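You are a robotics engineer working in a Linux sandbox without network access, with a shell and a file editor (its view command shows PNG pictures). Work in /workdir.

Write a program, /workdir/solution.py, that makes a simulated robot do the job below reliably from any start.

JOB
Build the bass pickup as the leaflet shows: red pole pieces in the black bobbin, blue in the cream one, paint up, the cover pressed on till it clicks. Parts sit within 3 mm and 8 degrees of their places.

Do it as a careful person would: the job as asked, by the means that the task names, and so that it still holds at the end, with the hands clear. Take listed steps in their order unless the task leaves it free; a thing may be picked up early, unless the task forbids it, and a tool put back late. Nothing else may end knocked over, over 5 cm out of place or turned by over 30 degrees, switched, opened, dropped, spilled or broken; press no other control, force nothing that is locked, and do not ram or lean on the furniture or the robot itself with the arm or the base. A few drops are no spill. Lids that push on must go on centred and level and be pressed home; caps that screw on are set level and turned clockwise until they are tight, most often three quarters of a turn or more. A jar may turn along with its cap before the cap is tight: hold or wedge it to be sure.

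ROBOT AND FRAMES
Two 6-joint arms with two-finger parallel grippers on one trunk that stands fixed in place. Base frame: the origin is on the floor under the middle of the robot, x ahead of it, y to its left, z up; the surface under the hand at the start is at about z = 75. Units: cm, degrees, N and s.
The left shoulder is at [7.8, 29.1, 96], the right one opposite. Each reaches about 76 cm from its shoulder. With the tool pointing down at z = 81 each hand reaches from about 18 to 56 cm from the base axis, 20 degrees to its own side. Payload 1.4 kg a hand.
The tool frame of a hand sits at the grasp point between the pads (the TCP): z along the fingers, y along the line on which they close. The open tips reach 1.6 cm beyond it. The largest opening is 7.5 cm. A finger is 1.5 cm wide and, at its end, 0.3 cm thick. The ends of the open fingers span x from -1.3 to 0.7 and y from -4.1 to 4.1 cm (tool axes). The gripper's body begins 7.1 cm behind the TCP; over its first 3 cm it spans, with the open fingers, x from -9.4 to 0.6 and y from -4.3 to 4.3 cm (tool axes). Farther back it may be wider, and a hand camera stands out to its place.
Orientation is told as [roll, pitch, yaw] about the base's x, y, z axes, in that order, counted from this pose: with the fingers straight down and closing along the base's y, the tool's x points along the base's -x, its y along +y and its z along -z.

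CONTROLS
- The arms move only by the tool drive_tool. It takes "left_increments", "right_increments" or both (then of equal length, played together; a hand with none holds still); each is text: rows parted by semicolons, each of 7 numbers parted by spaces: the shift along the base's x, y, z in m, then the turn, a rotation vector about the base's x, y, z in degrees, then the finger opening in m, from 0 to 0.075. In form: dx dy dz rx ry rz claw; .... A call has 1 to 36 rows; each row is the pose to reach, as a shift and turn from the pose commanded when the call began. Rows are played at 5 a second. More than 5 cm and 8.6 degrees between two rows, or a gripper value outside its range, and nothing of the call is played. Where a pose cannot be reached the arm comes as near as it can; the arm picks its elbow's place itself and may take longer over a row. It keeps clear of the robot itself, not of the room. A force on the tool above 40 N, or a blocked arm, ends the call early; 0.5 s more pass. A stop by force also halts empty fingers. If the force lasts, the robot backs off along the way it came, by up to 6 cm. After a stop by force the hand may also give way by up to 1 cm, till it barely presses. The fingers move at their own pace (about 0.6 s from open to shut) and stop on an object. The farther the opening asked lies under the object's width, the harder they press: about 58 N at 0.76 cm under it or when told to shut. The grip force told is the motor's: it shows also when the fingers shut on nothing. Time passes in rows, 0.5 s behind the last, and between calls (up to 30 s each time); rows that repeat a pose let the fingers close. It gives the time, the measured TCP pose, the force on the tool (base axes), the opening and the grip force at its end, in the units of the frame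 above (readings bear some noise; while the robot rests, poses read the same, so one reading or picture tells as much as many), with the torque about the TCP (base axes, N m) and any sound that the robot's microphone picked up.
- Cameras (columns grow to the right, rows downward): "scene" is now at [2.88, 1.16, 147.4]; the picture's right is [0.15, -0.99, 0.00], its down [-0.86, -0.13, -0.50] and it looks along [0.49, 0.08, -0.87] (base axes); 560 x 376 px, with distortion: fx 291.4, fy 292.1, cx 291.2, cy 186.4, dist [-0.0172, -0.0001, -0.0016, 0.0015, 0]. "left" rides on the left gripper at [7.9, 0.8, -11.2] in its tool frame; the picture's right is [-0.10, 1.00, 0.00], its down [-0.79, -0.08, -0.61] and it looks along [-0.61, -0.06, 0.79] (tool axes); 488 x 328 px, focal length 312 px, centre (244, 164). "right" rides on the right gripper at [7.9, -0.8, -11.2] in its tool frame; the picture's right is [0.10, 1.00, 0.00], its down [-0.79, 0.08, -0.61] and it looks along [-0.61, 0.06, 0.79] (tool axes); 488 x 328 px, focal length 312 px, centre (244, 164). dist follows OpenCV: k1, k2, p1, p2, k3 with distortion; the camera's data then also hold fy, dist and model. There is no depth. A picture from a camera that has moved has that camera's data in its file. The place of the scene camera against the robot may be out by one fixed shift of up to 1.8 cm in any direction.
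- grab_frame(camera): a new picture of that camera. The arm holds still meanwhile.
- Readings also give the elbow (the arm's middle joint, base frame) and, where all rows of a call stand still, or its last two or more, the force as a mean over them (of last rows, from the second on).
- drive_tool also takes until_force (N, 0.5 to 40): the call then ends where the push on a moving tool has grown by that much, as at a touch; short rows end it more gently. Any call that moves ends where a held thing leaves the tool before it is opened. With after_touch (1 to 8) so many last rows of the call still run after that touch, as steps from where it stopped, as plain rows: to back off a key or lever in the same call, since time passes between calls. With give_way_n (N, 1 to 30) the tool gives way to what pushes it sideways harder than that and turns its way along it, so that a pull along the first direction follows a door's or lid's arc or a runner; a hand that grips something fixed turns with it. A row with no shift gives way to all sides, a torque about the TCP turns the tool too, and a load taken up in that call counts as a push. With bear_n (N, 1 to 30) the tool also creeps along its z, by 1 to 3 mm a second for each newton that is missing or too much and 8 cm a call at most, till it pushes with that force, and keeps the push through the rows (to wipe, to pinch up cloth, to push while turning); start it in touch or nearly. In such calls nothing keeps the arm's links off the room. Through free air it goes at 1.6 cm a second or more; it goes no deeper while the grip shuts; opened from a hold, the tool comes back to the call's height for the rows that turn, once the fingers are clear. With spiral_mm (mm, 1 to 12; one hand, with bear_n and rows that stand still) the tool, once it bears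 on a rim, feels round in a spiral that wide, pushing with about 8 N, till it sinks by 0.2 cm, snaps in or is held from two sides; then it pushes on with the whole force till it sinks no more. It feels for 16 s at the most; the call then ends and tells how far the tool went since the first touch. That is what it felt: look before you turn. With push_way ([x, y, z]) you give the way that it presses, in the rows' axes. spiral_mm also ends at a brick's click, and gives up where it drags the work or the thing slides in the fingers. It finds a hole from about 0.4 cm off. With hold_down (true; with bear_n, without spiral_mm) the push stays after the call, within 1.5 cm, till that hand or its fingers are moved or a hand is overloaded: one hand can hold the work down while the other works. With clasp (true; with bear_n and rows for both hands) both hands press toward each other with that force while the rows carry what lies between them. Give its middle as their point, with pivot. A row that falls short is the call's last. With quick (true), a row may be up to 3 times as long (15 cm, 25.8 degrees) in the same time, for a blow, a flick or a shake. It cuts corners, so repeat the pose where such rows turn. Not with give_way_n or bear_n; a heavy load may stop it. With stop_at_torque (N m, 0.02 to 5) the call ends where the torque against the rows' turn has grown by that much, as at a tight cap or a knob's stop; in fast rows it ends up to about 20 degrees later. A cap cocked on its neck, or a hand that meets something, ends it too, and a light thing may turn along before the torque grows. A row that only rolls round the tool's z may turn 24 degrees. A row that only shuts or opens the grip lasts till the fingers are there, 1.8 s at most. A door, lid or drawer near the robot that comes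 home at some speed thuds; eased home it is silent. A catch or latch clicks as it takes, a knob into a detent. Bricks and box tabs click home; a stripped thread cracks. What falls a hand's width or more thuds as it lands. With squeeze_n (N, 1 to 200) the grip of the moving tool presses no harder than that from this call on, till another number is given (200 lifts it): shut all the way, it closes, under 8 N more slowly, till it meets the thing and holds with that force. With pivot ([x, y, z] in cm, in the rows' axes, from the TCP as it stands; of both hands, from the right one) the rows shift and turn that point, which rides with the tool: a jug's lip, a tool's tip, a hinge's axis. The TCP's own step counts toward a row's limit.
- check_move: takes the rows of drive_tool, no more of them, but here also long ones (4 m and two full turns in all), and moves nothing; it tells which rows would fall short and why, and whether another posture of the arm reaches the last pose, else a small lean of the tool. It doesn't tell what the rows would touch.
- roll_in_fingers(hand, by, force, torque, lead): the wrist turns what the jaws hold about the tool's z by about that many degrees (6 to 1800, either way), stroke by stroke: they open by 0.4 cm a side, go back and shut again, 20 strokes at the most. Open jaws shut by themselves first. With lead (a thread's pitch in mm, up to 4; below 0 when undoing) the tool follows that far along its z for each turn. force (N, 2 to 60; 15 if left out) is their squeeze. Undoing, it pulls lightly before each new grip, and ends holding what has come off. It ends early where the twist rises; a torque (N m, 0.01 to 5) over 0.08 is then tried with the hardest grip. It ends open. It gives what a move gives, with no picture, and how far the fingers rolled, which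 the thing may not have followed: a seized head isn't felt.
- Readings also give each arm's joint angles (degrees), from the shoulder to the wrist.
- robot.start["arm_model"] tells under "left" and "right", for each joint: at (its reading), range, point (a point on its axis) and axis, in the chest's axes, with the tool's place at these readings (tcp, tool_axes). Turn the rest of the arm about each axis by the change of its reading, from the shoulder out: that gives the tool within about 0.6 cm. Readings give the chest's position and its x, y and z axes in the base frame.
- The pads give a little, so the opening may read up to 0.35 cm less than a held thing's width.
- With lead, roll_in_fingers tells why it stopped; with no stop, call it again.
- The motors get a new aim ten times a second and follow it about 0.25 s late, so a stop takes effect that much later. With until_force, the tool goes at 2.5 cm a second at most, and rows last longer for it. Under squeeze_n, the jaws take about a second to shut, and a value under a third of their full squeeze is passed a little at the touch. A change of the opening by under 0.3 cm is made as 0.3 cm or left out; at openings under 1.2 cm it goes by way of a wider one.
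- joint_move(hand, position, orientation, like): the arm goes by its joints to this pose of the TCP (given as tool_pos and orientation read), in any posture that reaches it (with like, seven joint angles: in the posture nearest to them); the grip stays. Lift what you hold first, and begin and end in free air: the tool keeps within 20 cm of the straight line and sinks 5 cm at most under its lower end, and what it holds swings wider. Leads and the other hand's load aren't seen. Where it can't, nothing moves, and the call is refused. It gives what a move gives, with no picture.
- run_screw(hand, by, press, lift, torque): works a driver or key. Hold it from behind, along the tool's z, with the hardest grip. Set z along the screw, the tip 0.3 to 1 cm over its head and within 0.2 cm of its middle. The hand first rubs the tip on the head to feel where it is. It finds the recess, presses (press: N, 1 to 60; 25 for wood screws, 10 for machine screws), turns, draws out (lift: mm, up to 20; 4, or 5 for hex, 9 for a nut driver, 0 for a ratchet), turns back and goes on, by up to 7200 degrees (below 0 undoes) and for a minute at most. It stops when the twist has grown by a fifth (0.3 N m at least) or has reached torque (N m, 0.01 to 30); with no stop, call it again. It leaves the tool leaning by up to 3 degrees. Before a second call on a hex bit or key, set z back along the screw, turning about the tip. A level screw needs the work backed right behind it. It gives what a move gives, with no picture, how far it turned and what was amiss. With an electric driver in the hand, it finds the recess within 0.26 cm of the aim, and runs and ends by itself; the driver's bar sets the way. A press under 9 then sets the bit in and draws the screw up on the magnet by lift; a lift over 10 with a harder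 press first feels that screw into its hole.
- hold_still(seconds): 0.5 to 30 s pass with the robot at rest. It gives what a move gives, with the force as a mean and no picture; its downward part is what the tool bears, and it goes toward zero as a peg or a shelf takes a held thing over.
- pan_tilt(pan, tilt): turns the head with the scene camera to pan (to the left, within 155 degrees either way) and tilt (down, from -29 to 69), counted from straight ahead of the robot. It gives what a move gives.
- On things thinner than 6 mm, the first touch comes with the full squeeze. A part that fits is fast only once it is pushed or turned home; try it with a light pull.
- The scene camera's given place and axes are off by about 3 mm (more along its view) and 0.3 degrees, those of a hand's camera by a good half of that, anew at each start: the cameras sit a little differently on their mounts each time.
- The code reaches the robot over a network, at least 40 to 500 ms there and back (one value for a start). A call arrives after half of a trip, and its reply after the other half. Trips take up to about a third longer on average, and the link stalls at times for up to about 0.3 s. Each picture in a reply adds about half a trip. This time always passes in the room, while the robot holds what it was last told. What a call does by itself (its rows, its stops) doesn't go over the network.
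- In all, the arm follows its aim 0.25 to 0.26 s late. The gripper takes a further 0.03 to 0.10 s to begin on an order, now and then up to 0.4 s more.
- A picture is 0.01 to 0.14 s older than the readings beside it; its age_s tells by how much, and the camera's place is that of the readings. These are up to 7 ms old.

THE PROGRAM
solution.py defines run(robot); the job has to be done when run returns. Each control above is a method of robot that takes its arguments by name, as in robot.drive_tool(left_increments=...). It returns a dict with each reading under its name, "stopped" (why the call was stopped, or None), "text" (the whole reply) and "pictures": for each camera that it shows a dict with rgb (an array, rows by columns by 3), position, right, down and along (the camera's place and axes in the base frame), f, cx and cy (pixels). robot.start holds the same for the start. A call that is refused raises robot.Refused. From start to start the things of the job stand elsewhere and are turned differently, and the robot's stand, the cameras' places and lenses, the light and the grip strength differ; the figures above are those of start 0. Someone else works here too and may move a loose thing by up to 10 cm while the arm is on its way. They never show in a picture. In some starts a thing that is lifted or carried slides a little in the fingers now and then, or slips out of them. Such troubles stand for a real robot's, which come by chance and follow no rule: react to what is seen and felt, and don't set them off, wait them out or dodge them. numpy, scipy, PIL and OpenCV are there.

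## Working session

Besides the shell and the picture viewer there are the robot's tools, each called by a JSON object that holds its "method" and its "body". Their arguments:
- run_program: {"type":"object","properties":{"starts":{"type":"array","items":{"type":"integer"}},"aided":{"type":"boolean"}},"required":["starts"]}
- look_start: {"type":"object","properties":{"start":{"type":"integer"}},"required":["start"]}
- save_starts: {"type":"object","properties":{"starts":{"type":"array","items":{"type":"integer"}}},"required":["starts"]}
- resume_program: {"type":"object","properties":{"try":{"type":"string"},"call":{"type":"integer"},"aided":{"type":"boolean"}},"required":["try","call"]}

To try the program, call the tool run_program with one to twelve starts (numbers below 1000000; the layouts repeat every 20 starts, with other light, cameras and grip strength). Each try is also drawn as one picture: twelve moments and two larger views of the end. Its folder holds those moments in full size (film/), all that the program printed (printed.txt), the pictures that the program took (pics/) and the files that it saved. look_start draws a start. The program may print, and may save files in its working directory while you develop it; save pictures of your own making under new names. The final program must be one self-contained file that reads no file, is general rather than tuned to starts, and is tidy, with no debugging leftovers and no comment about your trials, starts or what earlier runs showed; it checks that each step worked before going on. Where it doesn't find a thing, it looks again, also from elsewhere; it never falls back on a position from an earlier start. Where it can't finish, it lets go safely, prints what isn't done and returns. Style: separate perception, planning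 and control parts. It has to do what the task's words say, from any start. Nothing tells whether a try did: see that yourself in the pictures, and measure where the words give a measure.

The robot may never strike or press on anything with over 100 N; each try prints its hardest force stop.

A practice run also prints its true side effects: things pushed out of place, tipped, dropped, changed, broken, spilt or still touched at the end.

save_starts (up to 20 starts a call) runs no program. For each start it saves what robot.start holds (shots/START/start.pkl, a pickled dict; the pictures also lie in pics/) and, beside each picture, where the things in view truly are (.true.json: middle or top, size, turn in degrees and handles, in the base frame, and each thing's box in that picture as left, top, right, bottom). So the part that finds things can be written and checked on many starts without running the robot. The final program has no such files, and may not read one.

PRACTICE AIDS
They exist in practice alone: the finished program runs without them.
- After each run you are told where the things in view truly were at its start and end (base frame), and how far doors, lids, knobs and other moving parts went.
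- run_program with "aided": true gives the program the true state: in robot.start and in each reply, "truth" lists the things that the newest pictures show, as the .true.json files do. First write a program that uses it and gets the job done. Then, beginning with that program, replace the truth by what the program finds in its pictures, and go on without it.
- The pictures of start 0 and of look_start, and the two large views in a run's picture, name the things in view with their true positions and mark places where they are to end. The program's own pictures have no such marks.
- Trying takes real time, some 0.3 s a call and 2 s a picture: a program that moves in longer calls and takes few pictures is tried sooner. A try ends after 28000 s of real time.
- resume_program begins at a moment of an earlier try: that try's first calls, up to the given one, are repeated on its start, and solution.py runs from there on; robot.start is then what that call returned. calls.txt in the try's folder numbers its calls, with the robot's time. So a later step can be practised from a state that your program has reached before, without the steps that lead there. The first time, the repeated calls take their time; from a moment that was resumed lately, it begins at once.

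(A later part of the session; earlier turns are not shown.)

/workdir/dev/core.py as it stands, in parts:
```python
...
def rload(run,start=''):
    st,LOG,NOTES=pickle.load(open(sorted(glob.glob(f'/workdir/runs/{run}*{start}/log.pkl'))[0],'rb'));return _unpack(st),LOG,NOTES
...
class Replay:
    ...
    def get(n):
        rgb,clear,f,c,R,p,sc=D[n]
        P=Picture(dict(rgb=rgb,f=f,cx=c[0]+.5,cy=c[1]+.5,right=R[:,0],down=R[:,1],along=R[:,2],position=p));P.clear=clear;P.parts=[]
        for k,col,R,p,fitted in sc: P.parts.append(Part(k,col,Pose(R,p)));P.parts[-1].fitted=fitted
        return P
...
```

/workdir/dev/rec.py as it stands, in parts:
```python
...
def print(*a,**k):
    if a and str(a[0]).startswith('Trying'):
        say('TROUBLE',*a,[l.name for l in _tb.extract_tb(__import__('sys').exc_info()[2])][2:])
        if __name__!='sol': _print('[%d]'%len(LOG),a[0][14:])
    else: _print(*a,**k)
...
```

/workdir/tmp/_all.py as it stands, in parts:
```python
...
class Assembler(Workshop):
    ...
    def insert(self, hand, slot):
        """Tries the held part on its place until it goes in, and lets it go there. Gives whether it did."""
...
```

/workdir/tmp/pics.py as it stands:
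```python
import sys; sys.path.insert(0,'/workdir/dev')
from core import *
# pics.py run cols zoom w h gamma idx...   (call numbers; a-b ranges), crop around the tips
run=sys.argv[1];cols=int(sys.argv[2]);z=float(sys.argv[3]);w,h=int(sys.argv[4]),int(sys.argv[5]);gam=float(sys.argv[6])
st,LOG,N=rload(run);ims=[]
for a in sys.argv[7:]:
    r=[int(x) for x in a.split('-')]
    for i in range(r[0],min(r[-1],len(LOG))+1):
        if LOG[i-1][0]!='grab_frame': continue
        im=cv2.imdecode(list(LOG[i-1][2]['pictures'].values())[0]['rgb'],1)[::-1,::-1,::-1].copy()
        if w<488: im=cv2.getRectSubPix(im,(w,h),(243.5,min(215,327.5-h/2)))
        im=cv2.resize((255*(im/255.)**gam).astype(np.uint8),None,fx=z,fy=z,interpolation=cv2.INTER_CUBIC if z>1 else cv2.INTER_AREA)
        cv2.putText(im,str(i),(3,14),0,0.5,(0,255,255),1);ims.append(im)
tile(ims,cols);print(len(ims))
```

View /workdir/tmp/a.png

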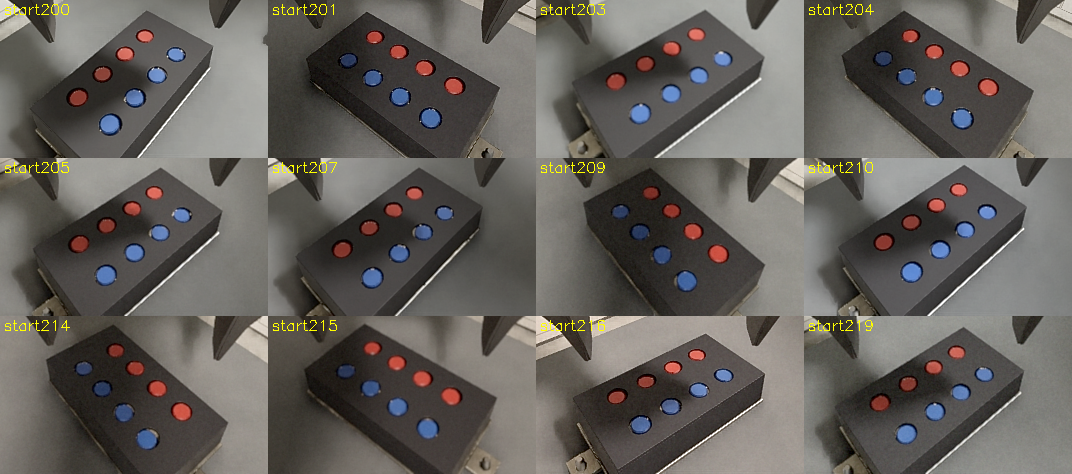

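```bash
cd /workdir; sed -n 274,290p runs/037_start215/calls.txt | cut -c1-260; awk -F'[][]' '$2>=394' runs/037_start215/say.txt | grep -v "in place\|track\|trial\|found\|grasp  " | cut -c1-200 | head -70
```

```text
274 601.7 s drive_tool
275 601.8 s grab_frame
276 617.0 s drive_tool
277 619.8 s drive_tool
278 619.9 s grab_frame
279 623.1 s drive_tool
280 623.2 s grab_frame
281 626.8 s drive_tool
282 626.9 s grab_frame
283 630.3 s drive_tool
284 630.4 s grab_frame
285 633.9 s drive_tool
286 634.0 s grab_frame
287 635.0 s drive_tool
288 636.2 s drive_tool
289 651.0 s drive_tool
290 651.0 s grab_frame
[394] TROUBLE Trying again: a part has left its place. ['fetch', 'fit', 'audit']
[429] LOOK 462 557 [ 1.  -3.6  1.4 -0.1 -0.2 -0.2]
[445] LOOK 275 337 [ 3.5 -2.8 -2.2  0.4  0.5 -0.3]
[445] inspected blue pole [-1.38 -0.54  1.87] [0.06 0.12 0.02] 90 [-0.43  0.9   0.  ] 0.85
[445] PLAN blue pole [-1.38 -0.54  1.87] left 87.34 yaw -64 pitch -43 roll 0 2.3
[451] pick error [ 0.97  1.33 -1.16] lag 2.24 thrust -0.2
[453] grasp SLID [-1.8 -0.2 -1.2  0.1 10.2  0.5] 19 21 0.27 11 19 [-1.8 -0.2 -1.2  0.1 10.2  0.5]
[456] set down [-7.   -0.01  2.1 ] 0 pitch 36.6
[459] LOOK 243 294 [-1.1  0.4 -4.4  0.2  0.4 -0.1]
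[461] down 0.0 1 0.38
[470] inspected blue pole [-7.46 -0.73  0.45] [-0.5  -0.76 -0.6 ] 90 [-0.73 -0.69 -0.  ] 0.86
[470] PLAN blue pole [-7.46 -0.73  0.45] left 80.64 yaw -137 pitch 38 roll 0 2.3
[474] LOOK 211 275 [-1.4  0.3 -5.2  0.1  0.4  0.1]
[476] pick error [0.73 0.02 1.17] lag 3.96 thrust 1.8
[481] set down [-7.05 -0.09  2.13] 6 pitch -51.7
[486] down 0.09 6 0.32
[501] inspected blue pole [-6.98  0.07  1.05] [-0.07  0.06 -0.13] 0 [-0.  0.  1.] 0.86
[501] PLAN blue pole [-6.98  0.07  1.05] right 12.82 yaw 37 pitch -20 roll 0 2.3
[506] pick error [-0.    0.23  0.12] lag 1.56 thrust -1.3
[517] PECK [-0.31 -0.9   4.31] sunk 7.66 lag -0.24 [-0.3  0.3  0.1] aim [0. 0.]
[517] lowered 0.2 [-0.2 -0.8  4.3 -0.3  0.3  0.1] 1.43 ['stops so far: 1, the hardest at 40 N']
[526] inspected blue pole [-11.62 -17.9   -0.53] [-0.03  0.03  0.  ] 90 [-1.   -0.03 -0.  ] 0.86
[526] PLAN blue pole [-11.62 -17.9   -0.53] right 96.39 yaw 2 pitch -43 roll 0 2.3
[531] pick error [-1.39  0.22 -2.11] lag -0.63 thrust 5.1
[533] pick error [-0.4   0.16 -1.37] lag -0.41 thrust -1.0
[535] grasp SLID [ 3.9  0.   2.9 -0.1  0.8 -0.5] 23 28 0.19 9 18 [ 3.9  0.   2.9 -0.1  0.8 -0.5]
[537] grasp SLID [-2.4 -0.  -1.  -0.2 12.9 -0.6] 23 23 0.52 16 29 [-2.4 -0.  -1.  -0.2 12.9 -0.6]
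[538] set down [-7.02 -5.01  2.11] 1 pitch 33.19
[543] down -0.03 1 0.11
[557] inspected blue pole [-6.84 -5.51  1.05] [ 0.21 -0.55  0.02] 0 [ 0. -0.  1.] 0.86
[557] PLAN blue pole [-6.84 -5.51  1.05] right 11.75 yaw 31 pitch -10 roll 0 2.3
[562] pick error [-0.61 -0.21  0.19] lag 1.85 thrust 0.3
[573] PECK [ 0.22 -0.    5.1 ] sunk 6.88 lag 0.0 [0.3 0.  0.1] aim [0. 0.]
[575] lowered 0.1 [ 0.   0.5  1.8  0.2 -0.   0.2] 3.19 ['stops so far: 1, the hardest at 40 N']
[584] PLAN black cover [  1.86 -27.89   0.8 ] right 8.49 yaw 31 pitch -25 roll 7 7.2
[589] pick error [ 0.9  -2.04 -0.  ] lag 1.51 thrust 1.5
[591] pick error [ 0.45 -0.38 -0.06] lag 1.29 thrust 1.9
[602] PECK [-0.41  0.3   3.77] sunk 7.9 lag -1.99 [-0.3 -0.2  0.2] aim [0. 0.]
[604] lowered 0.1 [-0.4 -0.7  2.7 -0.3 -0.1  0.2] 1.81 ['stops so far: 1, the hardest at 40 N']
[618] press 2.67 [-0.   -0.08  2.83] [-1.4, -1.5, 2.3] ['stops so far: 1, the hardest at 40 N']
[619] press 5.27 [ 0.03 -0.05  2.69] [5.0, 4.3, 10.5] ['stops so far: 1, the hardest at 40 N']
[620] press 8.27 [ 0.03 -0.04  2.59] [3.9, 2.9, 14.0] ['stops so far: 1, the hardest at 40 N']
[621] press 11.37 [ 0.05 -0.07  2.5 ] [-0.7, 0.3, 18.0] ['stops so far: 1, the hardest at 40 N']
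[622] press 13.77 [-0.02 -0.1   2.34] [-8.0, -4.4, 21.3] ['heard: snap', 'stops so far: 1, the hardest at 40 N']
```

```bash
cd /workdir; python3 tmp/pics.py 037_start215 4 1.3 200 170 0.7 278-290 376-394; python3 - <<'E'
import sys; sys.path.insert(0,'/workdir/dev')
from core import *
st,LOG,N=rload('037_start215')
for i in range(275,290):
    n,k,r=LOG[i]
    if n=='drive_tool': print(i+1,r['right_tool_pos'],r['right_orientation'],r['right_wrist_force'],r['right_torque'],r.get('right_joint angles'),r.get('right_elbow'),r['stopped'])
E
```

```text
15
276 [36.17, -20.01, 78.82] [-2.9, -41.4, 5.1] [-3.8, -0.9, 3.9] [-0.02, 0.12, 0.12] [24.3, 11.9, 0.0, 152.1, -23.0, 105.4, 14.9] [12.79, -26.9, 121.8] None
277 [36.35, -20.13, 77.69] [-2.8, -42.0, 3.8] [-1.1, 0.2, 3.9] [-0.02, 0.06, -0.04] [24.4, 15.6, 0.0, 152.6, -27.6, 106.3, 15.7] [14.31, -26.19, 121.4] None
279 [36.26, -20.21, 76.3] [-2.9, -42.5, 4.9] [-0.9, 0.9, 2.8] [-0.04, 0.04, -0.08] [24.1, 19.7, 0.0, 153.9, -33.7, 105.6, 14.5] [15.91, -25.61, 120.9] None
281 [36.38, -20.29, 76.5] [-2.5, -42.2, 4.1] [0.4, 0.7, 5.1] [-0.06, 0.05, -0.08] [23.8, 19.1, 0.0, 153.4, -32.3, 105.6, 15.0] [15.69, -25.7, 121.0] None
283 [35.95, -20.27, 76.2] [-2.7, -42.3, 7.8] [-14.4, -2.7, 27.6] [0.13, 0.09, 0.01] [23.3, 19.5, 0.0, 155.1, -35.4, 103.0, 11.7] [15.9, -25.71, 120.92] None
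285 [36.28, -20.11, 76.19] [-2.6, -42.0, 4.6] [-15.0, 0.0, 28.8] [-0.2, 0.12, -0.22] [24.1, 19.9, 0.0, 153.4, -33.0, 105.4, 14.9] [16.01, -25.51, 120.78] None
287 [36.32, -20.15, 76.29] [-2.8, -42.3, 4.7] [-6.5, -1.4, 8.0] [0.05, -0.09, -0.02] [24.1, 19.8, 0.0, 153.6, -33.2, 105.6, 14.8] [16.01, -25.51, 120.78] stopped in row 1 (right hand): the force on the tool passed its limit at 40 N (the readings are from after the stop); the commanded pose is now the measured one
288 [36.48, -20.05, 78.2] [-2.6, -42.6, 4.6] [0.4, 0.2, -5.3] [0.0, -0.1, 0.02] [24.1, 14.2, 0.0, 152.8, -27.3, 105.6, 14.8] [13.8, -26.5, 121.61] None
289 [38.18, -21.46, 84.61] [-0.8, 7.7, -54.6] [-6.9, -0.4, 0.6] [-0.12, -0.03, 0.08] [5.2, 28.0, 0.0, 102.6, 53.9, 83.8, 59.5] [20.31, -28.68, 119.33] None
```

View /workdir/tmp/a.png

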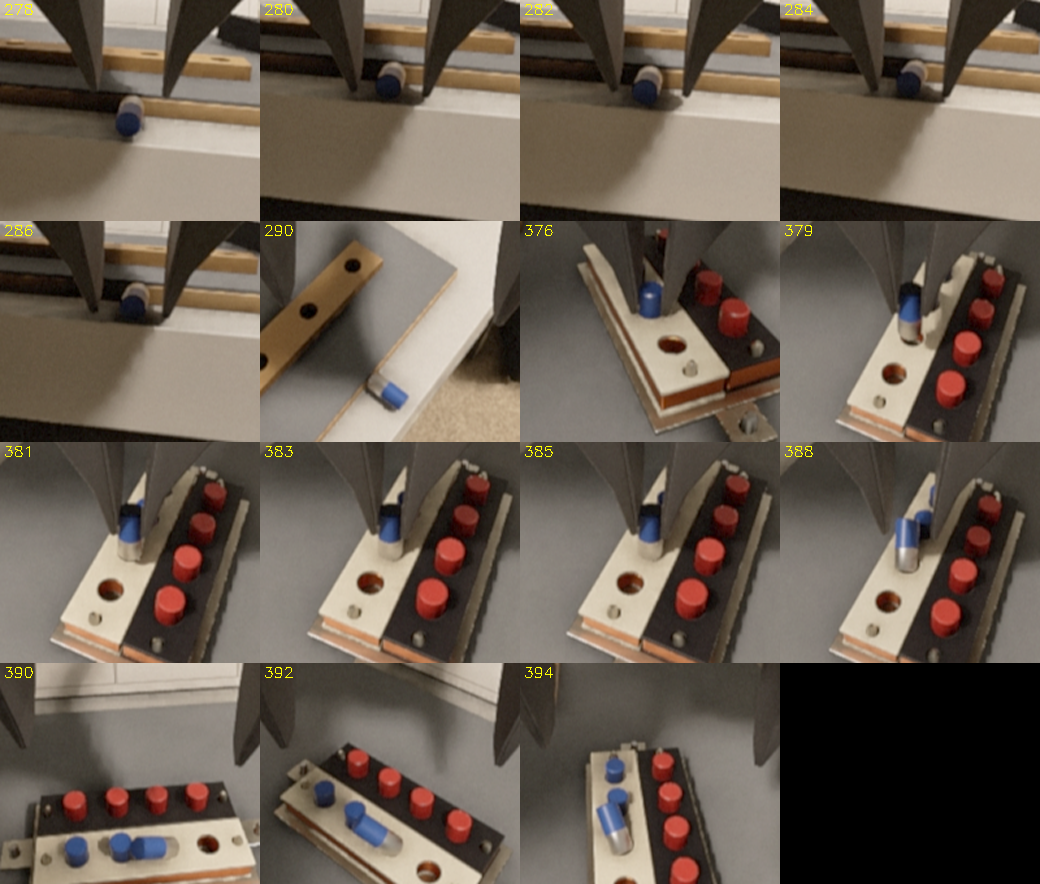

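```bash
cd /workdir; cat src/h_control.py
```

```text
# ======================================================================================
# Control: one hand
# ======================================================================================

def paced(poses, step):
    """Rows along a chain of poses, about `step` cm or 2.5 * step degrees apart, that begin and end gently."""
    twists = np.array([a.twist_to(b) for a, b in zip(poses, poses[1:])])
    lengths = np.maximum(np.linalg.norm(twists[:, :3], axis=1) / step,
                         np.degrees(np.linalg.norm(twists[:, 3:], axis=1)) / min(2.5 * step, 6))
    marks = np.r_[0, np.cumsum(lengths + 1e-6)]
    share = np.linspace(0, 1, int(marks[-1]) + 2)[1:]
    places = np.interp((share + share * share * (3 - 2 * share)) / 2 * marks[-1], marks, np.arange(len(poses)))
    return [poses[k].nudged(twists[k] * (place - k))
            for place in places for k in [min(int(place), len(twists) - 1)]]


class Hand:
    """An arm with its gripper and camera. Poses are true poses in the board's frame, apart from
    commands, which are in the robot's own terms."""

    FULL_OPENING = 7.5
    STIFFNESS = 10.0  # N for each cm of lag
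    TRAIL = np.array([0, 0, -0.2, 0, 0, 0])
    WIGGLE = np.radians([1.2, 0, 0, 0, 1.5, 1.5])

    def __init__(self, robot, side, calibration):
        self.robot, self.side, self.calibration = robot, side, calibration
        self.model = calibration.arms[side]
        self.chain = self.model.chain
        self.q = self.chain.q0
        self.opening = self.FULL_OPENING
        self.correction, self.trim = np.zeros(6), self.TRAIL
        self.load = self.grasp = self.aim = None
        self.parked = self.calibrated = self.clicked = False
        self.read(robot.start)
        self.command = self.measured

    def read(self, reply):
        self.reply = reply
        self.clicked |= bool(re.search("snap|click", str(reply.get("heard"))))
        axes = Rotation.from_euler("xyz", reply[f"{self.side}_orientation"], degrees=True)
        self.measured = Pose(axes.as_matrix() @ TOOL_DOWN, reply[f"{self.side}_tool_pos"])
        self.width = reply[f"{self.side}_grip_width"]
        self.upthrust = reply[f"{self.side}_wrist_force"][2]
        self.update_joints(self.measured)

    def update_joints(self, tool):
        read = np.radians(self.reply[f"{self.side}_joint angles"])[Chain.MOVING]
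        q = self.chain.solve(tool, read)
        self.q = read if q is None else q

    @property
    def pose(self):
        """Where the hand is, going by the readings and the last picture."""
        return (self.calibration.board.inv @ self.model.hand(self.q)).nudged(self.correction)

    @property
    def deck(self):
        return DECK.placed(self.calibration.board.inv)

    @property
    def lag(self):
        """How far the hand stays above its command."""
        return self.measured.p[2] - self.command.p[2]

    @property
    def push(self):
        """About how hard the hand presses down."""
        return self.lag * self.STIFFNESS

    @property
    def holds(self):
        """Whether the fingers are kept apart by about as much as their load is wide."""
        return self.opening == 0 and self.width > 2 * self.load.half[0] - 0.4

    @property
    def loosened(self):
        """An opening that frees what the fingers hold."""
        return min(self.width + 1.3, self.FULL_OPENING)

    def locate(self, camera):
        self.correction = np.zeros(6)
        self.correction = self.pose.twist_to(camera @ self.model.camera_on_hand().inv)

    def joints_for(self, goal, seed=None):
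        return self.model.readings_for(self.calibration.board @ goal, seed)

    def commands_for(self, goals):
        commands, q = [], self.q
        for goal in goals:
            q = self.joints_for(goal, q)
            if q is None or self.chain.margin(q) < -1:
                raise Trouble(f"the {self.side} hand can't reach there")
            commands.append(self.chain.pose(q))
        return commands

    def play(self, commands, openings=None, **options):
        """Plays commands as rows; raises Trouble if they are cut short."""
        openings = np.broadcast_to(self.opening if openings is None else openings, len(commands))
        self.parked = False
        for first in range(0, len(commands), 36):
            rows = []
            for command, width in zip(commands[first:first + 36], openings[first:]):
                twist = self.command.twist_to(command)
                rows.append(" ".join(f"{v:.6f}" for v in (*twist[:3] / 100, *np.degrees(twist[3:]), width / 100)))
            try:
                self.read(self.robot.drive_tool(**{f"{self.side}_increments": ";".join(rows)}, **options))
            except self.robot.Refused as refusal:
                raise Trouble(f"a move was refused: {refusal}")
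            self.command, self.opening = command, width
            if "out of reach" in self.reply["text"]:
                self.command = self.measured.nudged(self.TRAIL)
                raise Trouble(f"the {self.side} hand fell short of its goal")
            if "commanded pose is now" in self.reply["text"]:
                self.command = self.measured
            if self.reply["stopped"]:
                raise Trouble(f"the {self.side} hand was stopped: {self.reply['stopped']}")

    def sweep(self, q_goal):
        """Takes the joints evenly to q_goal."""
        q_now = self.chain.solve(self.command, self.q)
        q_now = self.q if q_now is None else q_now
        poses = [self.chain.pose(q_now + (q_goal - q_now) * s) for s in np.linspace(0, 1, 21)]
        self.play(paced([self.command] + poses[1:], 3.2) + poses[-1:])

    def rows_along(self, route, goal):
        """Rows that rise to a route, follow it and come down on a goal."""
        *route, goal = self.commands_for(route + [goal])
        rows = paced([self.command, route[0]], 1.0)
        return len(rows), rows + paced(route, 2.0 if self.load else 3.0) + paced([route[-1], goal], 1.2)

    def shift(self, shift, step=0.7):
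        self.play(paced([self.command, self.command.shifted(self.calibration.board.R @ shift)], step))

    def descend(self, aim, lift, beyond=0.0):
        """Rises to `lift` above a pose, shakes the upright joints to one side of their friction,
        and comes down on the pose, so that it lands alike each time; then goes on by `beyond`."""
        self.aim, up, goal = aim, upward(aim), aim.nudged(self.trim)
        heights = np.r_[lift, np.arange(0.7, lift - 0.2, 0.45)[::-1], 0.4, 0.2, 0.05, 0.05]
        heights = np.r_[heights, -np.linspace(0, beyond, 5)[1:], -beyond] if beyond else np.r_[heights[:-2], 0, 0]
        top, *down = self.commands_for([goal.shifted(up * h) for h in heights])
        rows = [self.command.shifted(up * max(0, (top.p - self.command.p) @ up))]
        aside = self.chain.pose(self.chain.solve(top, self.q) + self.WIGGLE)
        self.play(paced([self.command] + rows, 0.8) + rows + paced(rows + [aside], 2.5) + [aside, top, top] + down)

    def learn(self, aim, gain=1.0):
        """Corrects later descents by how far the hand is from its aim."""
        self.trim = self.trim + gain * self.pose.twist_to(aim)
        if np.linalg.norm(self.trim[:3]) > 2.0:
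            raise Trouble(f"the {self.side} hand doesn't follow its aim")

    def grip(self, squeeze):
        self.play([self.command] * 6, 0, squeeze_n=squeeze)

    def release(self, opening):
        self.load = None
        self.play([self.command] * 4, opening)

    def snap(self):
        """A new picture with the robot's own parts masked out, placed by the readings."""
        picture = Picture(self.robot.grab_frame(camera=self.side)["pictures"][self.side])
        self.update_joints(picture.camera @ self.model.read_mount.inv)
        picture.camera = self.pose @ self.model.camera_on_hand()
        return picture.without(self.model.fingers(self.width)).behind(self.deck)
```

```bash
cd /workdir; cat src/i_workshop.py
```

```text
# ======================================================================================
# Control: getting about and looking
# ======================================================================================

class Workshop:
    """Both hands and what they know of the table."""

    # Views of the left half, as x and y of the point in view, distance, yaw and pitch.
    SURVEY = [(-9, 12, 31, 0, 8), (-9, 27, 31, 0, 8), (0, 27, 31, 0, 2), (9, 25, 31, 0, -4), (9, 9, 31, -15, -4),
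              (0, 9, 31, -15, 2), (0, 2, 26, -85, 0), (-2, 17, 27, -60, -12), (-1, 20, 28, 65, 0)]
    SEARCH = [(-6, 36, 28, 20, 12), (4, 36, 28, 20, 8), (12, 32, 26, 60, 0), (12, 18, 24, 75, 0), (11, 20, 24, -75, 0),
              (11, 6, 24, -80, 0), (-9, 20, 24, -75, 10), (-9, 3, 24, -80, 10), (0, 0, 22, -20, 20)]

    def __init__(self, robot):
        self.robot = robot
        self.calibration = Calibration(robot.start)
        self.hands = [Hand(robot, side, self.calibration) for side in SIDES]
        self.scene = Scene()
        self.planner = Planner(self.scene, self.hands)
        self.volume = Volume()
        self.board_found = False

    @staticmethod
    def outward(hand):
        return 1 if hand.side == "left" else -1

    def go_high(self, hand, position, pitch=0.0):
        """Moves high above the table to a place given in the robot's own terms, if it can."""
        x, y, z = position
        q = hand.chain.solve(Pose(tool_axes(0, pitch), (x, y * self.outward(hand), z)))
        if q is not None and hand.chain.margin(q) > 1:
            hand.sweep(q)

    def park(self, hand):
        if hand.parked:
            return
        if hand.calibrated:
            self.travel(hand, self.calibration.board.inv @ Pose(tool_axes(), (22, 42 * self.outward(hand), 100)))
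        else:
            self.go_high(hand, (22, 42, 100))
        hand.parked = True

    def travel(self, hand, goal, opening=None):
        """Takes the hand to a pose through free air, with the other hand out of the way."""
        if self.board_found and goal.p[2] < 22:
            self.park(self.hands[hand is self.hands[0]])
        opening = hand.opening if opening is None else opening
        route = self.planner.route(hand, goal, max(opening, hand.opening, hand.width))
        if route is None:
            raise Trouble(f"no free way for the {hand.side} hand")
        rising, rows = hand.rows_along(route, goal)
        hand.correction, hand.trim = np.zeros(6), hand.TRAIL
        hand.play(rows, [hand.opening] * rising + [opening] * (len(rows) - rising))

    def look(self, hand):
        """A new picture, placed by the landmarks in it. What the hand holds is measured anew;
        an empty hand's calibration is improved."""
        picture = hand.snap()
        if hand.load:
            self.measure_grasp(hand, picture)
        loose = [part.solid() for part in self.scene.parts if not part.fitted]
        fit = self.calibration.observe(hand.side, picture.hiding(loose, 3), hand.q,
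                                       self.scene.landmarks(picture.camera.p), learn=not hand.load)
        if np.linalg.norm(picture.camera.p - fit.camera.p) > 0.4 or not fit.good: say('LOOK', fit.matched, fit.shown, tw(picture.camera.twist_to(fit.camera)))
        if fit.good:
            picture.camera = fit.camera
        hand.locate(picture.camera)
        if hand.load:
            hand.load.pose = hand.pose @ hand.grasp
        return picture

    @staticmethod
    def measure_grasp(hand, picture):
        """Finds the held part in the fingers, also if it has slid."""
        frame = picture.camera @ hand.model.camera_on_hand().inv
        fit = follow_held(hand.load.at(hand.grasp), picture, frame)
        if not hand.holds or not fit.seen:
            raise Trouble(f"the {hand.load} isn't in the fingers as it should be")
        hand.load.pose, hand.grasp = fit.pose, frame.inv @ fit.pose

    def find_board(self, hand):
        """Looks for a rack from high up, and begins the arm's calibration on it."""
        places = [((x, y, 98), pitch) for y in (18, 11, 24) for x, pitch in ((28, 4), (21, 8), (35, 0))]
        if self.board_found:
            x, y, _ = self.calibration.board(RACK_AT[SIDES.index(hand.side)] + (0,))
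            places.insert(0, ((x - 2, abs(y), 98), 0))
        for number, (position, pitch) in enumerate(places):
            self.go_high(hand, position, pitch)
            picture = Picture(self.robot.grab_frame(camera=hand.side)["pictures"][hand.side])
            hand.update_joints(picture.camera @ hand.model.read_mount.inv)
            if number == 0:
                hand.model.measure_mount([Picture(self.robot.start["pictures"][hand.side]), picture], hand.width)
            picture = picture.without(hand.model.fingers(hand.width))
            fits = [self.calibration.match(hand.side, picture, hand.q, guess)
                    for guess in self.calibration.guesses(hand.side, picture, hand.q)]
            fit = max(fits, key=lambda f: f.matched - 0.4 * f.shown, default=None)
            if fit and fit.share > 0.7 and fit.matched > 90:
                self.calibration.update(hand.side, fit.x, fit.information)
                self.board_found = hand.calibrated = True
                return
        raise Trouble(f"the {hand.side} camera doesn't find the work board")

    def views(self, hand, shots):
        """Pictures of points, each from about a distance, yaw and pitch, as far as the hand can go there."""
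        pictures = []
        for shot in shots:
            pose = self.planner.view(hand, *shot)
            if pose:
                self.travel(hand, pose, hand.FULL_OPENING)
                pictures.append(self.look(hand))
        return pictures

    def survey(self, hand, shots):
        """Pictures of this hand's half of the table, from which the arm is calibrated as well."""
        if not hand.calibrated:
            self.park(self.hands[hand is self.hands[0]])
            self.find_board(hand)
        side = self.outward(hand)
        return self.views(hand, [(np.array([x, y * side, 0]), distance, yaw * side, pitch)
                                 for x, y, distance, yaw, pitch in shots])

    def close_views(self, point, distance=22, sides=((-75, 8), (0, 12), (75, 8))):
        """Pictures of a point from several sides (yaw and pitch), by the nearer hand."""
        hand = min(self.hands, key=lambda h: np.linalg.norm(self.calibration.board(point) - h.chain.points[0]))
        return self.views(hand, [(point, distance, bearing(hand, point) + yaw, pitch) for yaw, pitch in sides])

    def take_stock(self, wanted):
        """Finds the wanted parts on the table anew, and looks from elsewhere for those that don't show."""
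        pictures = []
        for shots in (self.SURVEY, self.SEARCH):
            for hand in self.hands:
                pictures += self.survey(hand, shots)
            self.scene.parts[:] = [part for part in self.scene.parts if part.fitted]
            if all([self.identify(slot, pictures) for slot in sorted(wanted, key=lambda s: -s.half[0])]):
                break

    def identify(self, like, pictures):
        """Adds one more part of a kind to the scene, with closer looks where it is doubtful."""
        part = self.find(like, pictures)
        for _ in range(2):
            if part and part.sureness < 0.6 and like.kind != "pole":
                pictures += self.close_views(part.middle)
                part = self.find(like, pictures, part.pose)
        if part and part.sureness > 0.4:
            self.scene.parts.append(part)
            say('found', str(part), part.middle, round(part.tilt), float(part.sureness))
        return part in self.scene.parts

    def find(self, like, pictures, *expected):
        if like.kind == "pole":
            return find_pole(like.colour, pictures, self.scene, self.volume)
        return find_block(like.kind, pictures, self.scene, self.volume, expected)

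    def inspect(self, part):
        """Measures from close by how a loose part lies."""
        pictures = self.close_views(part.middle)
        self.scene.parts.remove(part)
        found = self.find(part, pictures, part.pose)
        if not found or found.colour != part.colour or found.sureness < 0.45:
            raise Trouble(f"the {part} isn't where it was")
        say('inspected', str(part), found.middle, found.middle - part.middle, round(found.tilt), found.pose.R[:, 2], float(found.sureness))
        found.sureness = 1.0
        self.scene.parts.append(found)
```

```bash
cd /workdir; cat src/g_planning.py
```

```text
# ======================================================================================
# Planning: grips, places and ways
# ======================================================================================

@dataclass
class Handling:
    """How a kind of part is gripped and brought into its place (cm)."""
    openings: tuple  # of the fingers on the way to the part, best first
    release: float   # of the fingers when they let go of it
    depth: float     # of the finger tips below its top
    rim: float       # above its place, where it lands if it is off
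    push: float      # below the rim, to try whether it goes in
    entered: float   # below the rim, where it seems to have gone in
    capture: float   # how far off it may be and still go in
    squeeze: float   # of the fingers (N)
    nearer: float    # by which it is aimed toward the camera, which sees only its near end well


HANDLING = {"pole": Handling((2.3, 1.7), 1.55, 0.85, BOBBIN_HIGH, 0.7, 0.21, 0.05, 40, 0),
            "bobbin": Handling((4.6, 3.6, 2.95), 2.8, 0.7, PIN_TOP - SEAT, 0.55, 0.15, 0.1, 20, 0),
            "cover": Handling((7.2, 6.6, 6.15), 6.0, 0.9, BOBBIN_HIGH, 0.6, 0.15, 0.08, 20, 0.06)}
PITCH_RANGE = (-46, 41)
STANDS_UP_TO = 12


def slots():
    """The parts in their places, in the order of the leaflet."""
    rows = (("black", "red", PIN_X), ("cream", "blue", -PIN_X))
    return ([Part("bobbin", shade, Pose(None, (x, 0, SEAT + BOBBIN_HIGH))) for shade, _, x in rows]
            + [Part("pole", paint, Pose(None, (x, y * np.sign(x), SEAT + POLE_LONG)))
               for _, paint, x in rows for y in BORE_Y]
            + [Part("cover", "black", Pose(None, (0, 0, SEAT + COVER_HIGH)))])


def tip_at(point, axes):
    """The hand's pose that has the middle of its finger tips at a point."""
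    return Pose(axes, point - axes @ TIP)


def lowest_tip_at(point, yaw, pitch):
    """The hand's pose that has the lowest corner of its finger tips at the height of a point."""
    axes = tool_axes(yaw, pitch)
    return tip_at(point + TIP_REACH[pitch > 0] * abs(axes[2, 0]) * EZ, axes)


def by_the_ends(grasp):
    """Whether a pole piece is held along its length."""
    return abs(grasp.R[1, 2]) > 0.8


def upward(pose):
    """The way up along the fingers' faces."""
    return unit(EZ - pose.R[2, 1] * pose.R[:, 1])


# The robot stops a move that brings this outline of a hand into its deck, or near its arm's foot or upper arm.
DECK = Solid.between((-40, -43.3, 77.8), (16.55, 43.3, 86.9))
FOOT_RADIUS, UPPER_ARM_RADIUS = 4.6, 4.95
HAND_OUTLINE = np.array([(x, y * side, z) for side in (1, 0, -1) for x, y, z in (
    (0.6, 3.8, 1.6), (0.6, 5, -2), (-4, 5, -2), (0.6, 6.2, -5.8), (-5, 6.2, -5.6), (-9, 6.2, -5.4), (-9, 5.8, -7.8),
    (-1.8, 6.3, -7.5), (4, 3, -11), (8.4, 1.4, -11.3), (9.6, 1.6, -13.2), (0, 3, -16))])


def room_to_body(chain, q):
    tool, (foot, shoulder, elbow, *_), _ = chain.frames(q)
    points = tool(HAND_OUTLINE)
    return min(DECK.distance(points).min(),
               distance_to_segment(points, foot - 7 * EZ, foot + 2 * EZ).min() - FOOT_RADIUS,
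               distance_to_segment(points, shoulder, elbow).min() - UPPER_ARM_RADIUS)


def comfort(hand, poses):
    """How freely the arm can take these poses: the least distance of a joint from its limit in
    degrees, or of the hand from the robot's body in millimetres. Negative if out of reach."""
    least, q = 90.0, None
    for pose in poses:
        q = hand.joints_for(pose, q)
        if q is None:
            return -90.0
        least = min(least, hand.chain.margin(q), hand.chain.bend(q) - 16, 10 * room_to_body(hand.chain, q) + 5)
    return least


def viewpoint(hand, point, distance, axes):
    """The hand's pose that shows a point in the picture's middle column, clear of the fingers."""
    return Pose(axes, point - axes @ hand.model.mount(distance * unit([0, -0.3, 1])))


def sees(hand, pose, point, solids):
    """Whether the hand's camera has a free view of a point, past solids and the robot's deck."""
    eye = pose(hand.model.mount.p)
    return in_sight(point[None] + 0.3 * EZ, eye, solids)[0] and in_sight(point[None], eye, [hand.deck], 0.8)[0]


def bearing(hand, point):
    """The yaw at which the arm reaches straight out to a point."""
    reach = np.asarray(point) - hand.calibration.board.inv(hand.chain.points[0])
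    return np.degrees(np.arctan2(reach[1], reach[0]))


def cheapest(options, *extra_costs):
    """The option (cost, ...) whose cost plus extra costs is least, with that sum as its cost; or None."""
    best, least = None, np.inf
    for cost, *option in sorted(options, key=lambda o: o[0]):
        for extra_cost in extra_costs:
            if cost < least:
                cost += extra_cost(*option)
        if cost < least:
            best, least = (cost, *option), cost
    return best


class Planner:
    """Chooses among poses of the hands. A `grasp` is the pose of a part in the hand's frame."""

    SPOTS = [np.array([x, y, 0.0]) for x in (-7, -4.5, -2, 1, 4, 7) for y in np.arange(-22.5, 23, 2.5)]
    RISES = (0, 1, 2, 3, 4.5, 6, 8, 11, 16, 22)
    # Ways, as their cost and how far they bow from the straight line; None moves the joints evenly.
    BOWS = [(0, (0, 0, 0)), (3, (-3, 0, 0)), (4, None), (7, (-7, 0, 0)), (10, (4, 0, 3))]

    def __init__(self, scene, hands):
        self.scene, self.hands = scene, hands
        self.failures = []

    def strain(self, hand, pose, opening, part, rise=3.5):
        """The cost of working at a pose: more where the camera's view is blocked or work has failed
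        before, and infinite if the hand doesn't fit there or can't reach it."""
        up = upward(pose)
        gap = self.scene.clearance([pose.shifted(up * h) for h in (0, 0.7, 1.5, 3)], opening, [part])
        ease = comfort(hand, [pose.shifted(up * h) for h in (0, rise / 2, rise)]) if gap > 0.04 else -1
        if ease < 4:
            return np.inf
        twists = [pose.twist_to(failed) for other, failed in self.failures if other is hand]
        failed = sum(np.linalg.norm(t[:3]) < 4 and np.linalg.norm(t[3:]) < np.radians(18) for t in twists)
        blind = not sees(hand, pose, pose(TIP), self.scene.around(part))
        return 0.6 * max(0, 25 - ease) + 2 * max(0, 12 - ease) + 30 * max(0, 0.4 - gap) + 15 * failed + 25 * blind

    def grip_strain(self, part, hand, pose, opening):
        """As strain(), but also infinite if anything else would come between the closing fingers."""
        cost = self.strain(hand, pose, opening, part, 3.0)
        widths = np.linspace(part.span(pose.R[:, 1]), opening, 4)[:-1]
        free = cost < np.inf and all(self.scene.clearance([pose], width, [part]) > -0.08 for width in widths)
        return cost if free else np.inf

    def grips(self, hand, part):
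        """Poses of the hand around a part, as (cost, hand, pose, opening)."""
        handling, ahead = HANDLING[part.kind], bearing(hand, part.middle)
        if part.kind != "pole":
            poses = self.block_grips(part, handling)
        elif abs(part.tilt - 90) > 70:
            top = part.middle + POLE_LONG / 2 * EZ
            poses = [(0.3 * abs(pitch) + 0.04 * abs(yaw) + 40 * less,
                      lowest_tip_at(top + (less - handling.depth) * EZ, ahead + yaw, pitch))
                     for yaw in range(-105, 106, 15) for pitch in (0, -10, -20, -28, -35, -43, 12, 24, 35)
                     for less in (0, 0.2)]
        else:
            poses = [(8 * abs(along - 0.7) + 40 * less + 0.5 * max(0, -25 - pitch),
                      lowest_tip_at(part.pose((0, 0, -along)) + (less - 0.39) * EZ, part.heading + yaw, pitch))
                     for yaw in (0, 180) for pitch in range(-43, 39, 3)
                     for along in (0.45, 0.7, 1.0, 1.3) for less in (0, 0.15)]
        return [(0.15 * abs(ahead) + cost + narrow, hand, pose, opening) for cost, pose in poses
                for narrow, opening in zip(np.linspace(0, 6, len(handling.openings)), handling.openings)]

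    @staticmethod
    def end_grips(hand, part):
        """Grips on the two ends of a lying pole piece, for one that lies against something."""
        axis = part.pose.R[:, 2]
        for side, pitch, aside, height in itertools.product((1, -1), (0, 15, -15, 30, -30, 38, -38, -45),
                                                            (0, 0.3, -0.3, 0.55, -0.55), (-0.3, -0.05)):
            level = lowest_tip_at(aside * unit(np.cross(axis, EZ)) + height * EZ, part.heading + 90 * side, pitch)
            pose = Pose(turn_onto(axis * [1, 1, 0], axis), part.middle) @ level
            yield 30 + 0.3 * abs(pitch) + 20 * (abs(aside) + height), hand, pose, POLE_LONG + 1.0

    @staticmethod
    def block_grips(part, handling):
        """Grips across a bobbin or cover. The hand may lean a little against it, or stay more upright
        than a tilted one, with the tips below both outer corners. The cover is best taken nearer
        to the camera's end, so that the baseplate shows beyond it."""
        nearer = 1.5 * (part.kind == "cover")
        roll = np.degrees(np.arcsin(part.pose.R[2, 0]))
        slope = np.degrees(np.arcsin(part.pose.R[2, 1]))
        for lean in np.sign(roll) * np.arange(0, min(abs(roll) + 3, 39), 6) if abs(roll) > 3 else (0, 4, -4):
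            frame, back = Pose(part.pose.R @ about(EY, lean), part.middle), abs(lean)
            corner = (about(EY, -back) @ (part.half * [-1, 0, 1]))[2]
            depth = max(handling.depth - 0.25 * (back > 4), 0.5) - corner - 0.15 * (back > 12)
            for along, yaw, pitch, less in itertools.product((0, 1.5, -1.5, 3, -3), (90, -90),
                                                             (0, -10, -20, -30, 12, 24), (0, 0.2)[:2 - (back > 12)]):
                yield ((3 + 2 * nearer) * abs(along + nearer * np.sign(yaw)) + 0.3 * abs(pitch) + 2 * back + 25 * less
                       + 0.1 * abs(pitch - slope * np.sign(yaw)),
                       frame @ lowest_tip_at(np.array([0, along, less - depth]), yaw, pitch))

    def release_height(self, pose, slot, part):
        """How far above its place a part has to be let go to keep the fingers clear."""
        handling = HANDLING[slot.kind]
        for height in np.arange(0.1, handling.rim - 0.5, 0.1):
            if self.scene.clearance([pose.shifted(EZ * height)], handling.release, [part]) > 0.12:
                return height
        return None

    def insertion(self, hand, part, grasp, slot):
        """The best way to put a gripped part in its place: (cost, the part's pose there), or None."""
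        handling, ahead = HANDLING[slot.kind], bearing(hand, slot.pose.p)
        if angle_between(grasp.R[:, 2], -EZ) > 36 or abs(grasp.R[1, 2]) > 0.14:
            return None
        if slot.kind == "pole":
            upright = turn_onto(TOOL_DOWN @ grasp.R[:, 2], EZ) @ TOOL_DOWN @ grasp.R
            options = [(0.04 * abs(yaw), Pose(about(EZ, ahead + yaw) @ upright, slot.pose.p))
                       for yaw in range(-90, 91, 15)]
        else:
            options = [(0.0, Pose(about(EZ, yaw), slot.pose.p)) for yaw in (0, 180)]

        def strain(goal):
            pose = (goal @ grasp.inv).shifted(EZ * (handling.rim - 0.55))
            return 2 * self.strain(hand, pose, handling.release, part, 3.0)
        return cheapest(options, strain)

    def pressing(self, part, point):
        """A pose in which closed finger tips stand on a point of a part: (cost, hand, pose), or None."""
        options = [(0.1 * abs(yaw - bearing(hand, point)) + 0.1 * abs(bearing(hand, point)) + 0.7 * abs(pitch), hand,
                    lowest_tip_at(point, yaw, pitch))
                   for hand in self.hands for yaw in range(-90, 91, 15) for pitch in (0, -8, -16, -24)]
        return cheapest(options, lambda hand, pose: self.strain(hand, pose.shifted(EZ * 0.6), 0, part, 2.0))

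    def direct(self, part, slot):
        """A grip with which the part can go straight to its place: (cost, hand, pose, opening), or None."""
        known = {}

        def strain(hand, pose, opening):
            grasp = pose.inv @ part.pose
            key = (hand.side, *np.round(grasp.R[:, 2], 2), *np.round(grasp.p, 1))
            if key not in known:
                known[key] = self.insertion(hand, part, grasp, slot)
            return known[key][0] + self.grip_strain(part, hand, pose, opening) if known[key] else np.inf
        return cheapest([g for hand in self.hands for g in self.grips(hand, part)], strain)

    @staticmethod
    def standing_pitch(grasp):
        """The pitch of the hand at which a gripped part is upright."""
        return np.degrees(np.arctan2(grasp.R[0, 2], -grasp.R[2, 2]))

    def left_tilt(self, grasp):
        """How far from upright a gripped part stays when the hand pitches as far as it can."""
        pitch = self.standing_pitch(grasp)
        return 90 if by_the_ends(grasp) else abs(pitch - np.clip(pitch, *PITCH_RANGE))

    def raising(self, part):
        """A grip with which a lying pole piece can be stood up, or None."""
        options = [(cost + 3 * self.left_tilt(pose.inv @ part.pose), hand, pose, opening)
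                   for h in self.hands for cost, hand, pose, opening in self.grips(h, part)
                   if self.left_tilt(pose.inv @ part.pose) < STANDS_UP_TO - 1]
        return cheapest(options, functools.partial(self.grip_strain, part))

    def any_grip(self, part):
        options = [(cost + 0.2 * angle_between(pose.R[:, 2], -EZ), hand, pose, opening)
                   for h in self.hands for cost, hand, pose, opening in self.grips(h, part)]
        if part.kind == "pole" and part.tilt > 160:
            options = [option for option in options if angle_between(option[2].R[:, 2], -EZ) > 15]
        if part.kind == "pole" and abs(part.tilt - 90) < 25:
            options += [grip for hand in self.hands for grip in self.end_grips(hand, part)]
        return cheapest(options, functools.partial(self.grip_strain, part))

    def grip(self, part, slot):
        """The best grip on a part: one for a slot if there is any, else one to set it down with."""
        plan = slot and self.direct(part, slot)
        if plan:
            return plan
        plan = (part.kind == "pole" and self.raising(part)) or self.any_grip(part)
        return plan and (plan[0] + 40, *plan[1:])

    def set_down(self, hand, part, grasp):
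        """Where to put a gripped part on the board for a new grip: upright if the hand can turn it
        that far, else lying so that it can be stood up from there. Gives the part's pose, or None."""
        wanted = self.standing_pitch(grasp)
        stands = part.kind != "pole" or self.left_tilt(grasp) < STANDS_UP_TO
        if not stands:
            wanted = 0 if by_the_ends(grasp) else wanted - 90 * np.sign(wanted)
        pitch = np.clip(wanted, *PITCH_RANGE)
        pitches = [p for p in (pitch, pitch - 3 * np.sign(pitch), pitch - 6 * np.sign(pitch))
                   if abs(p - wanted) < (STANDS_UP_TO + 1 if stands else 58)]
        others = [solid for solid in self.scene.solids([part]) if solid not in SUPPORTS[:2]]
        options = []
        for spot in self.SPOTS:
            room = min(solid.distance(spot + 0.3 * EZ) for solid in others)
            ahead = bearing(hand, spot)
            if room > part.half[0] + 0.9:
                cost = 4 * max(0, 4 - room) + 0.25 * np.linalg.norm(spot - part.middle) + 0.2 * np.linalg.norm(spot)
                options += [(cost + 2 * abs(p - wanted) + (0 if stands else 0.2 * abs(abs(yaw) - 80)), spot,
                             tool_axes(ahead + yaw, p) @ grasp.R) for yaw in range(-105, 106, 15) for p in pitches]

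        def placed(spot, R):
            if part.kind != "pole":
                R = turn_onto(R[:, 2], EZ) @ R if abs(grasp.R[1, 2]) < 0.14 else R
            moved = part.at(Pose(R, spot + R[:, 2] * part.half[2]))
            return moved.at(moved.pose.shifted(-EZ * moved.solid().surface()[:, 2].min()))

        def strain(spot, R):
            moved = placed(spot, R)
            points = moved.solid().surface()
            if (np.abs(points[:, :2]) > np.subtract(BOARD_HALF, 0.5)).any() or min(
                    solid.distance(points).min() for solid in others) < 0.8:
                return np.inf
            return self.strain(hand, moved.pose @ grasp.inv, hand.loosened, part, 2.5)

        def outlook(spot, R):
            if stands:
                return 0
            real, part.pose = part.pose, placed(spot, turn_onto(R[:, 2], R[:, 2] * [1, 1, 0]) @ R).pose
            plan, part.pose = self.raising(part), real
            return 0.5 * max(0, plan[0] - 35) if plan else 25
        best = cheapest(options, strain, outlook)
        return best and placed(*best[1:]).pose

    def dropping(self, hand):
        """A pose of the hand over the clearest spot of the board that it reaches."""
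        others = [solid for solid in self.scene.solids([hand.load]) if solid not in SUPPORTS[:2]]
        options = [(-min(solid.distance(spot + 0.3 * EZ) for solid in others), tip_at(spot + 3.5 * EZ, tool_axes(yaw)))
                   for spot in self.SPOTS for yaw in bearing(hand, spot) + np.array([0, 45, -45])]
        best = cheapest(options, lambda pose: self.strain(hand, pose.shifted(-2.5 * EZ), hand.loosened, hand.load))
        if best is None:
            raise Trouble(f"no room for the {hand.load}")
        return best[1]

    def view(self, hand, point, distance, yaw, pitch):
        """The pose nearest to a wanted one from which the hand's camera shows a point, or None."""
        options = [(abs(more_yaw) / 2.5 + abs(more_pitch) + 2 * abs(farther),
                    viewpoint(hand, point, distance + farther, tool_axes(yaw + more_yaw, pitch + more_pitch)))
                   for more_yaw in (0, 15, -15, 30, -30, 50, -50, 75, -75)
                   for more_pitch in (0, -8, 8, -16, 16, -26, 26, -38) for farther in (0, -4, 5)]
        for _, pose in sorted(options, key=lambda option: option[0]):
            if (sees(hand, pose, point, SUPPORTS[:2]) and self.scene.clearance([pose], hand.FULL_OPENING) > 2.0
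                    and comfort(hand, [pose]) > 10 and self.route(hand, pose, hand.FULL_OPENING)):
                return pose
        return None

    def route(self, hand, goal, opening):
        """Poses that take the hand through free air from above where it is to above a goal, or None."""
        start, board = hand.pose, hand.calibration.board.inv
        but, carried = ([hand.load], hand.load.at(hand.grasp).solid().surface()) if hand.load else ([], None)
        ease_now, ease_then = comfort(hand, [start]), comfort(hand, [goal])
        shares = np.linspace(0, 1, 31)

        def lack(ease):
            return np.inf if ease < min(0, ease_now - 2) else max(0, min(12, ease_now, ease_then) - 2 - ease)

        def tightness(gap):
            return 25 * max(0, 1.3 - gap) if gap > 0.25 else np.inf

        @functools.cache
        def ends(rise):
            height = min(start(TIP)[2], goal(TIP)[2]) + rise
            return [pose.shifted(upward(pose) * max(0, height - pose(TIP)[2])) for pose in (start, goal)]

        @functools.cache
        def poses(rise, bow):
            first, last = ends(rise)
            q_first, q_last = hand.joints_for(first), hand.joints_for(last)
            swung = [board @ hand.model.hand(q_first + (q_last - q_first) * s) for s in shares]
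            if bow is None:
                return swung
            aside = np.outer(np.sqrt(np.abs(np.sin(np.pi * shares))), bow)
            tips = first(TIP) + np.outer(shares, last(TIP) - first(TIP)) + aside
            return [tip_at(tip, pose.R) for tip, pose in zip(tips, swung)]

        best = cheapest([(rise + cost, rise, bow) for rise in self.RISES for cost, bow in self.BOWS],
                        lambda rise, _: max(lack(comfort(hand, [blend(end, top, s) for s in (0.3, 0.6, 1)]))
                                            for end, top in zip((start, goal), ends(rise))),
                        lambda *way: tightness(self.scene.clearance(poses(*way), opening, but, carried)),
                        lambda *way: 2 * lack(comfort(hand, poses(*way))))
        return best and poses(*best[1:])
```

```bash
cd /workdir; python3 tmp/pics.py 037_start215 4 2.8 96 120 0.6 367 372 374 376 379 381 383 385; grep -n "def follow_held" -A48 src/f_finding.py
```

```text
8
330:def follow_held(part, picture, hand):
331-    """Looks for a part, posed in the frame of the hand that holds it. It most likely sits as it did,
332-    but it may have slid, and a pole piece may have swung round between the pads."""
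333-    def look(grasp, spread):
334-        return follow(part.at(hand @ grasp), picture, spread, (), hand, True)
335-    steady = look(part.pose, (0.06, 0.02, 0.03, 0.3, 0.3, 0.4))
336-    slid = look(part.pose, (0.3, 0.05, 0.35, 1 if part.kind == "pole" else 5, 8, 2))
337-    best = slid if slid.score > steady.score + 6 + 0.05 * slid.shown else steady
338-    if ALL or best is slid or best.share < 0.6 or np.abs(best.x[:3]).max() > 0.05: say('grasp', 'SLID' * (best is slid), tw(best.x), best.matched, best.shown, round(getattr(best, 'paint', 0), 2), round(steady.score), round(slid.score), tw(slid.x))
339-    if part.kind != "pole":
340-        return best
341-    pinched = part.pose(part.pose.inv(TIP - 0.25 * EZ) * EZ)
342-    swung = max((look(Pose(R, pinched - R @ pinched) @ part.pose, (0.15, 0.05, 0.15, 1, 6, 2))
343-                 for R in (about(EY, -30), about(EY, 30))), key=lambda fit: fit.score)
344-    if swung.score > best.score + 15: say('SWUNG', tw(part.pose.twist_to(hand.inv @ swung.pose)), round(swung.score), round(best.score))
345-    return swung if swung.score > best.score + 15 else best
346-
347-
348-def height_in_place(part, pictures, scene):
349-    """How far above its place a part sits that should be there: inf if the pictures show that it
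350-    isn't there, and nan if they don't show the place."""
351-    heights, around = [], scene.around(part)
352-    for picture in pictures:
353-        fit = follow(part, picture, (0.03, 0.03, 0.4, 1.5, 1, 0.5), around)
354-        say('in place', str(part), tw(fit.x), fit.matched, fit.shown, round(getattr(fit, 'paint', 0), 2))
355-        if part.kind == "bobbin":  # it may also sit just as low with a pin in a bore
356-            beside = follow(part, picture, (0.2, 0.4, 0.05, 1.5, 1, 2), around)
357-            if np.hypot(*beside.x[:2]) > 0.6 and beside.matched > max(0.7 * beside.shown, 1.35 * fit.matched, 80):
358-                return np.inf
359-        if fit.shown > (12 if part.kind == "pole" else 60):
360-            heights.append(part.at(fit.pose).top - part.top if fit.seen else np.inf)
361-    return sorted(heights)[(len(heights) - 1) // 2] if heights else np.nan
362-
363-
```

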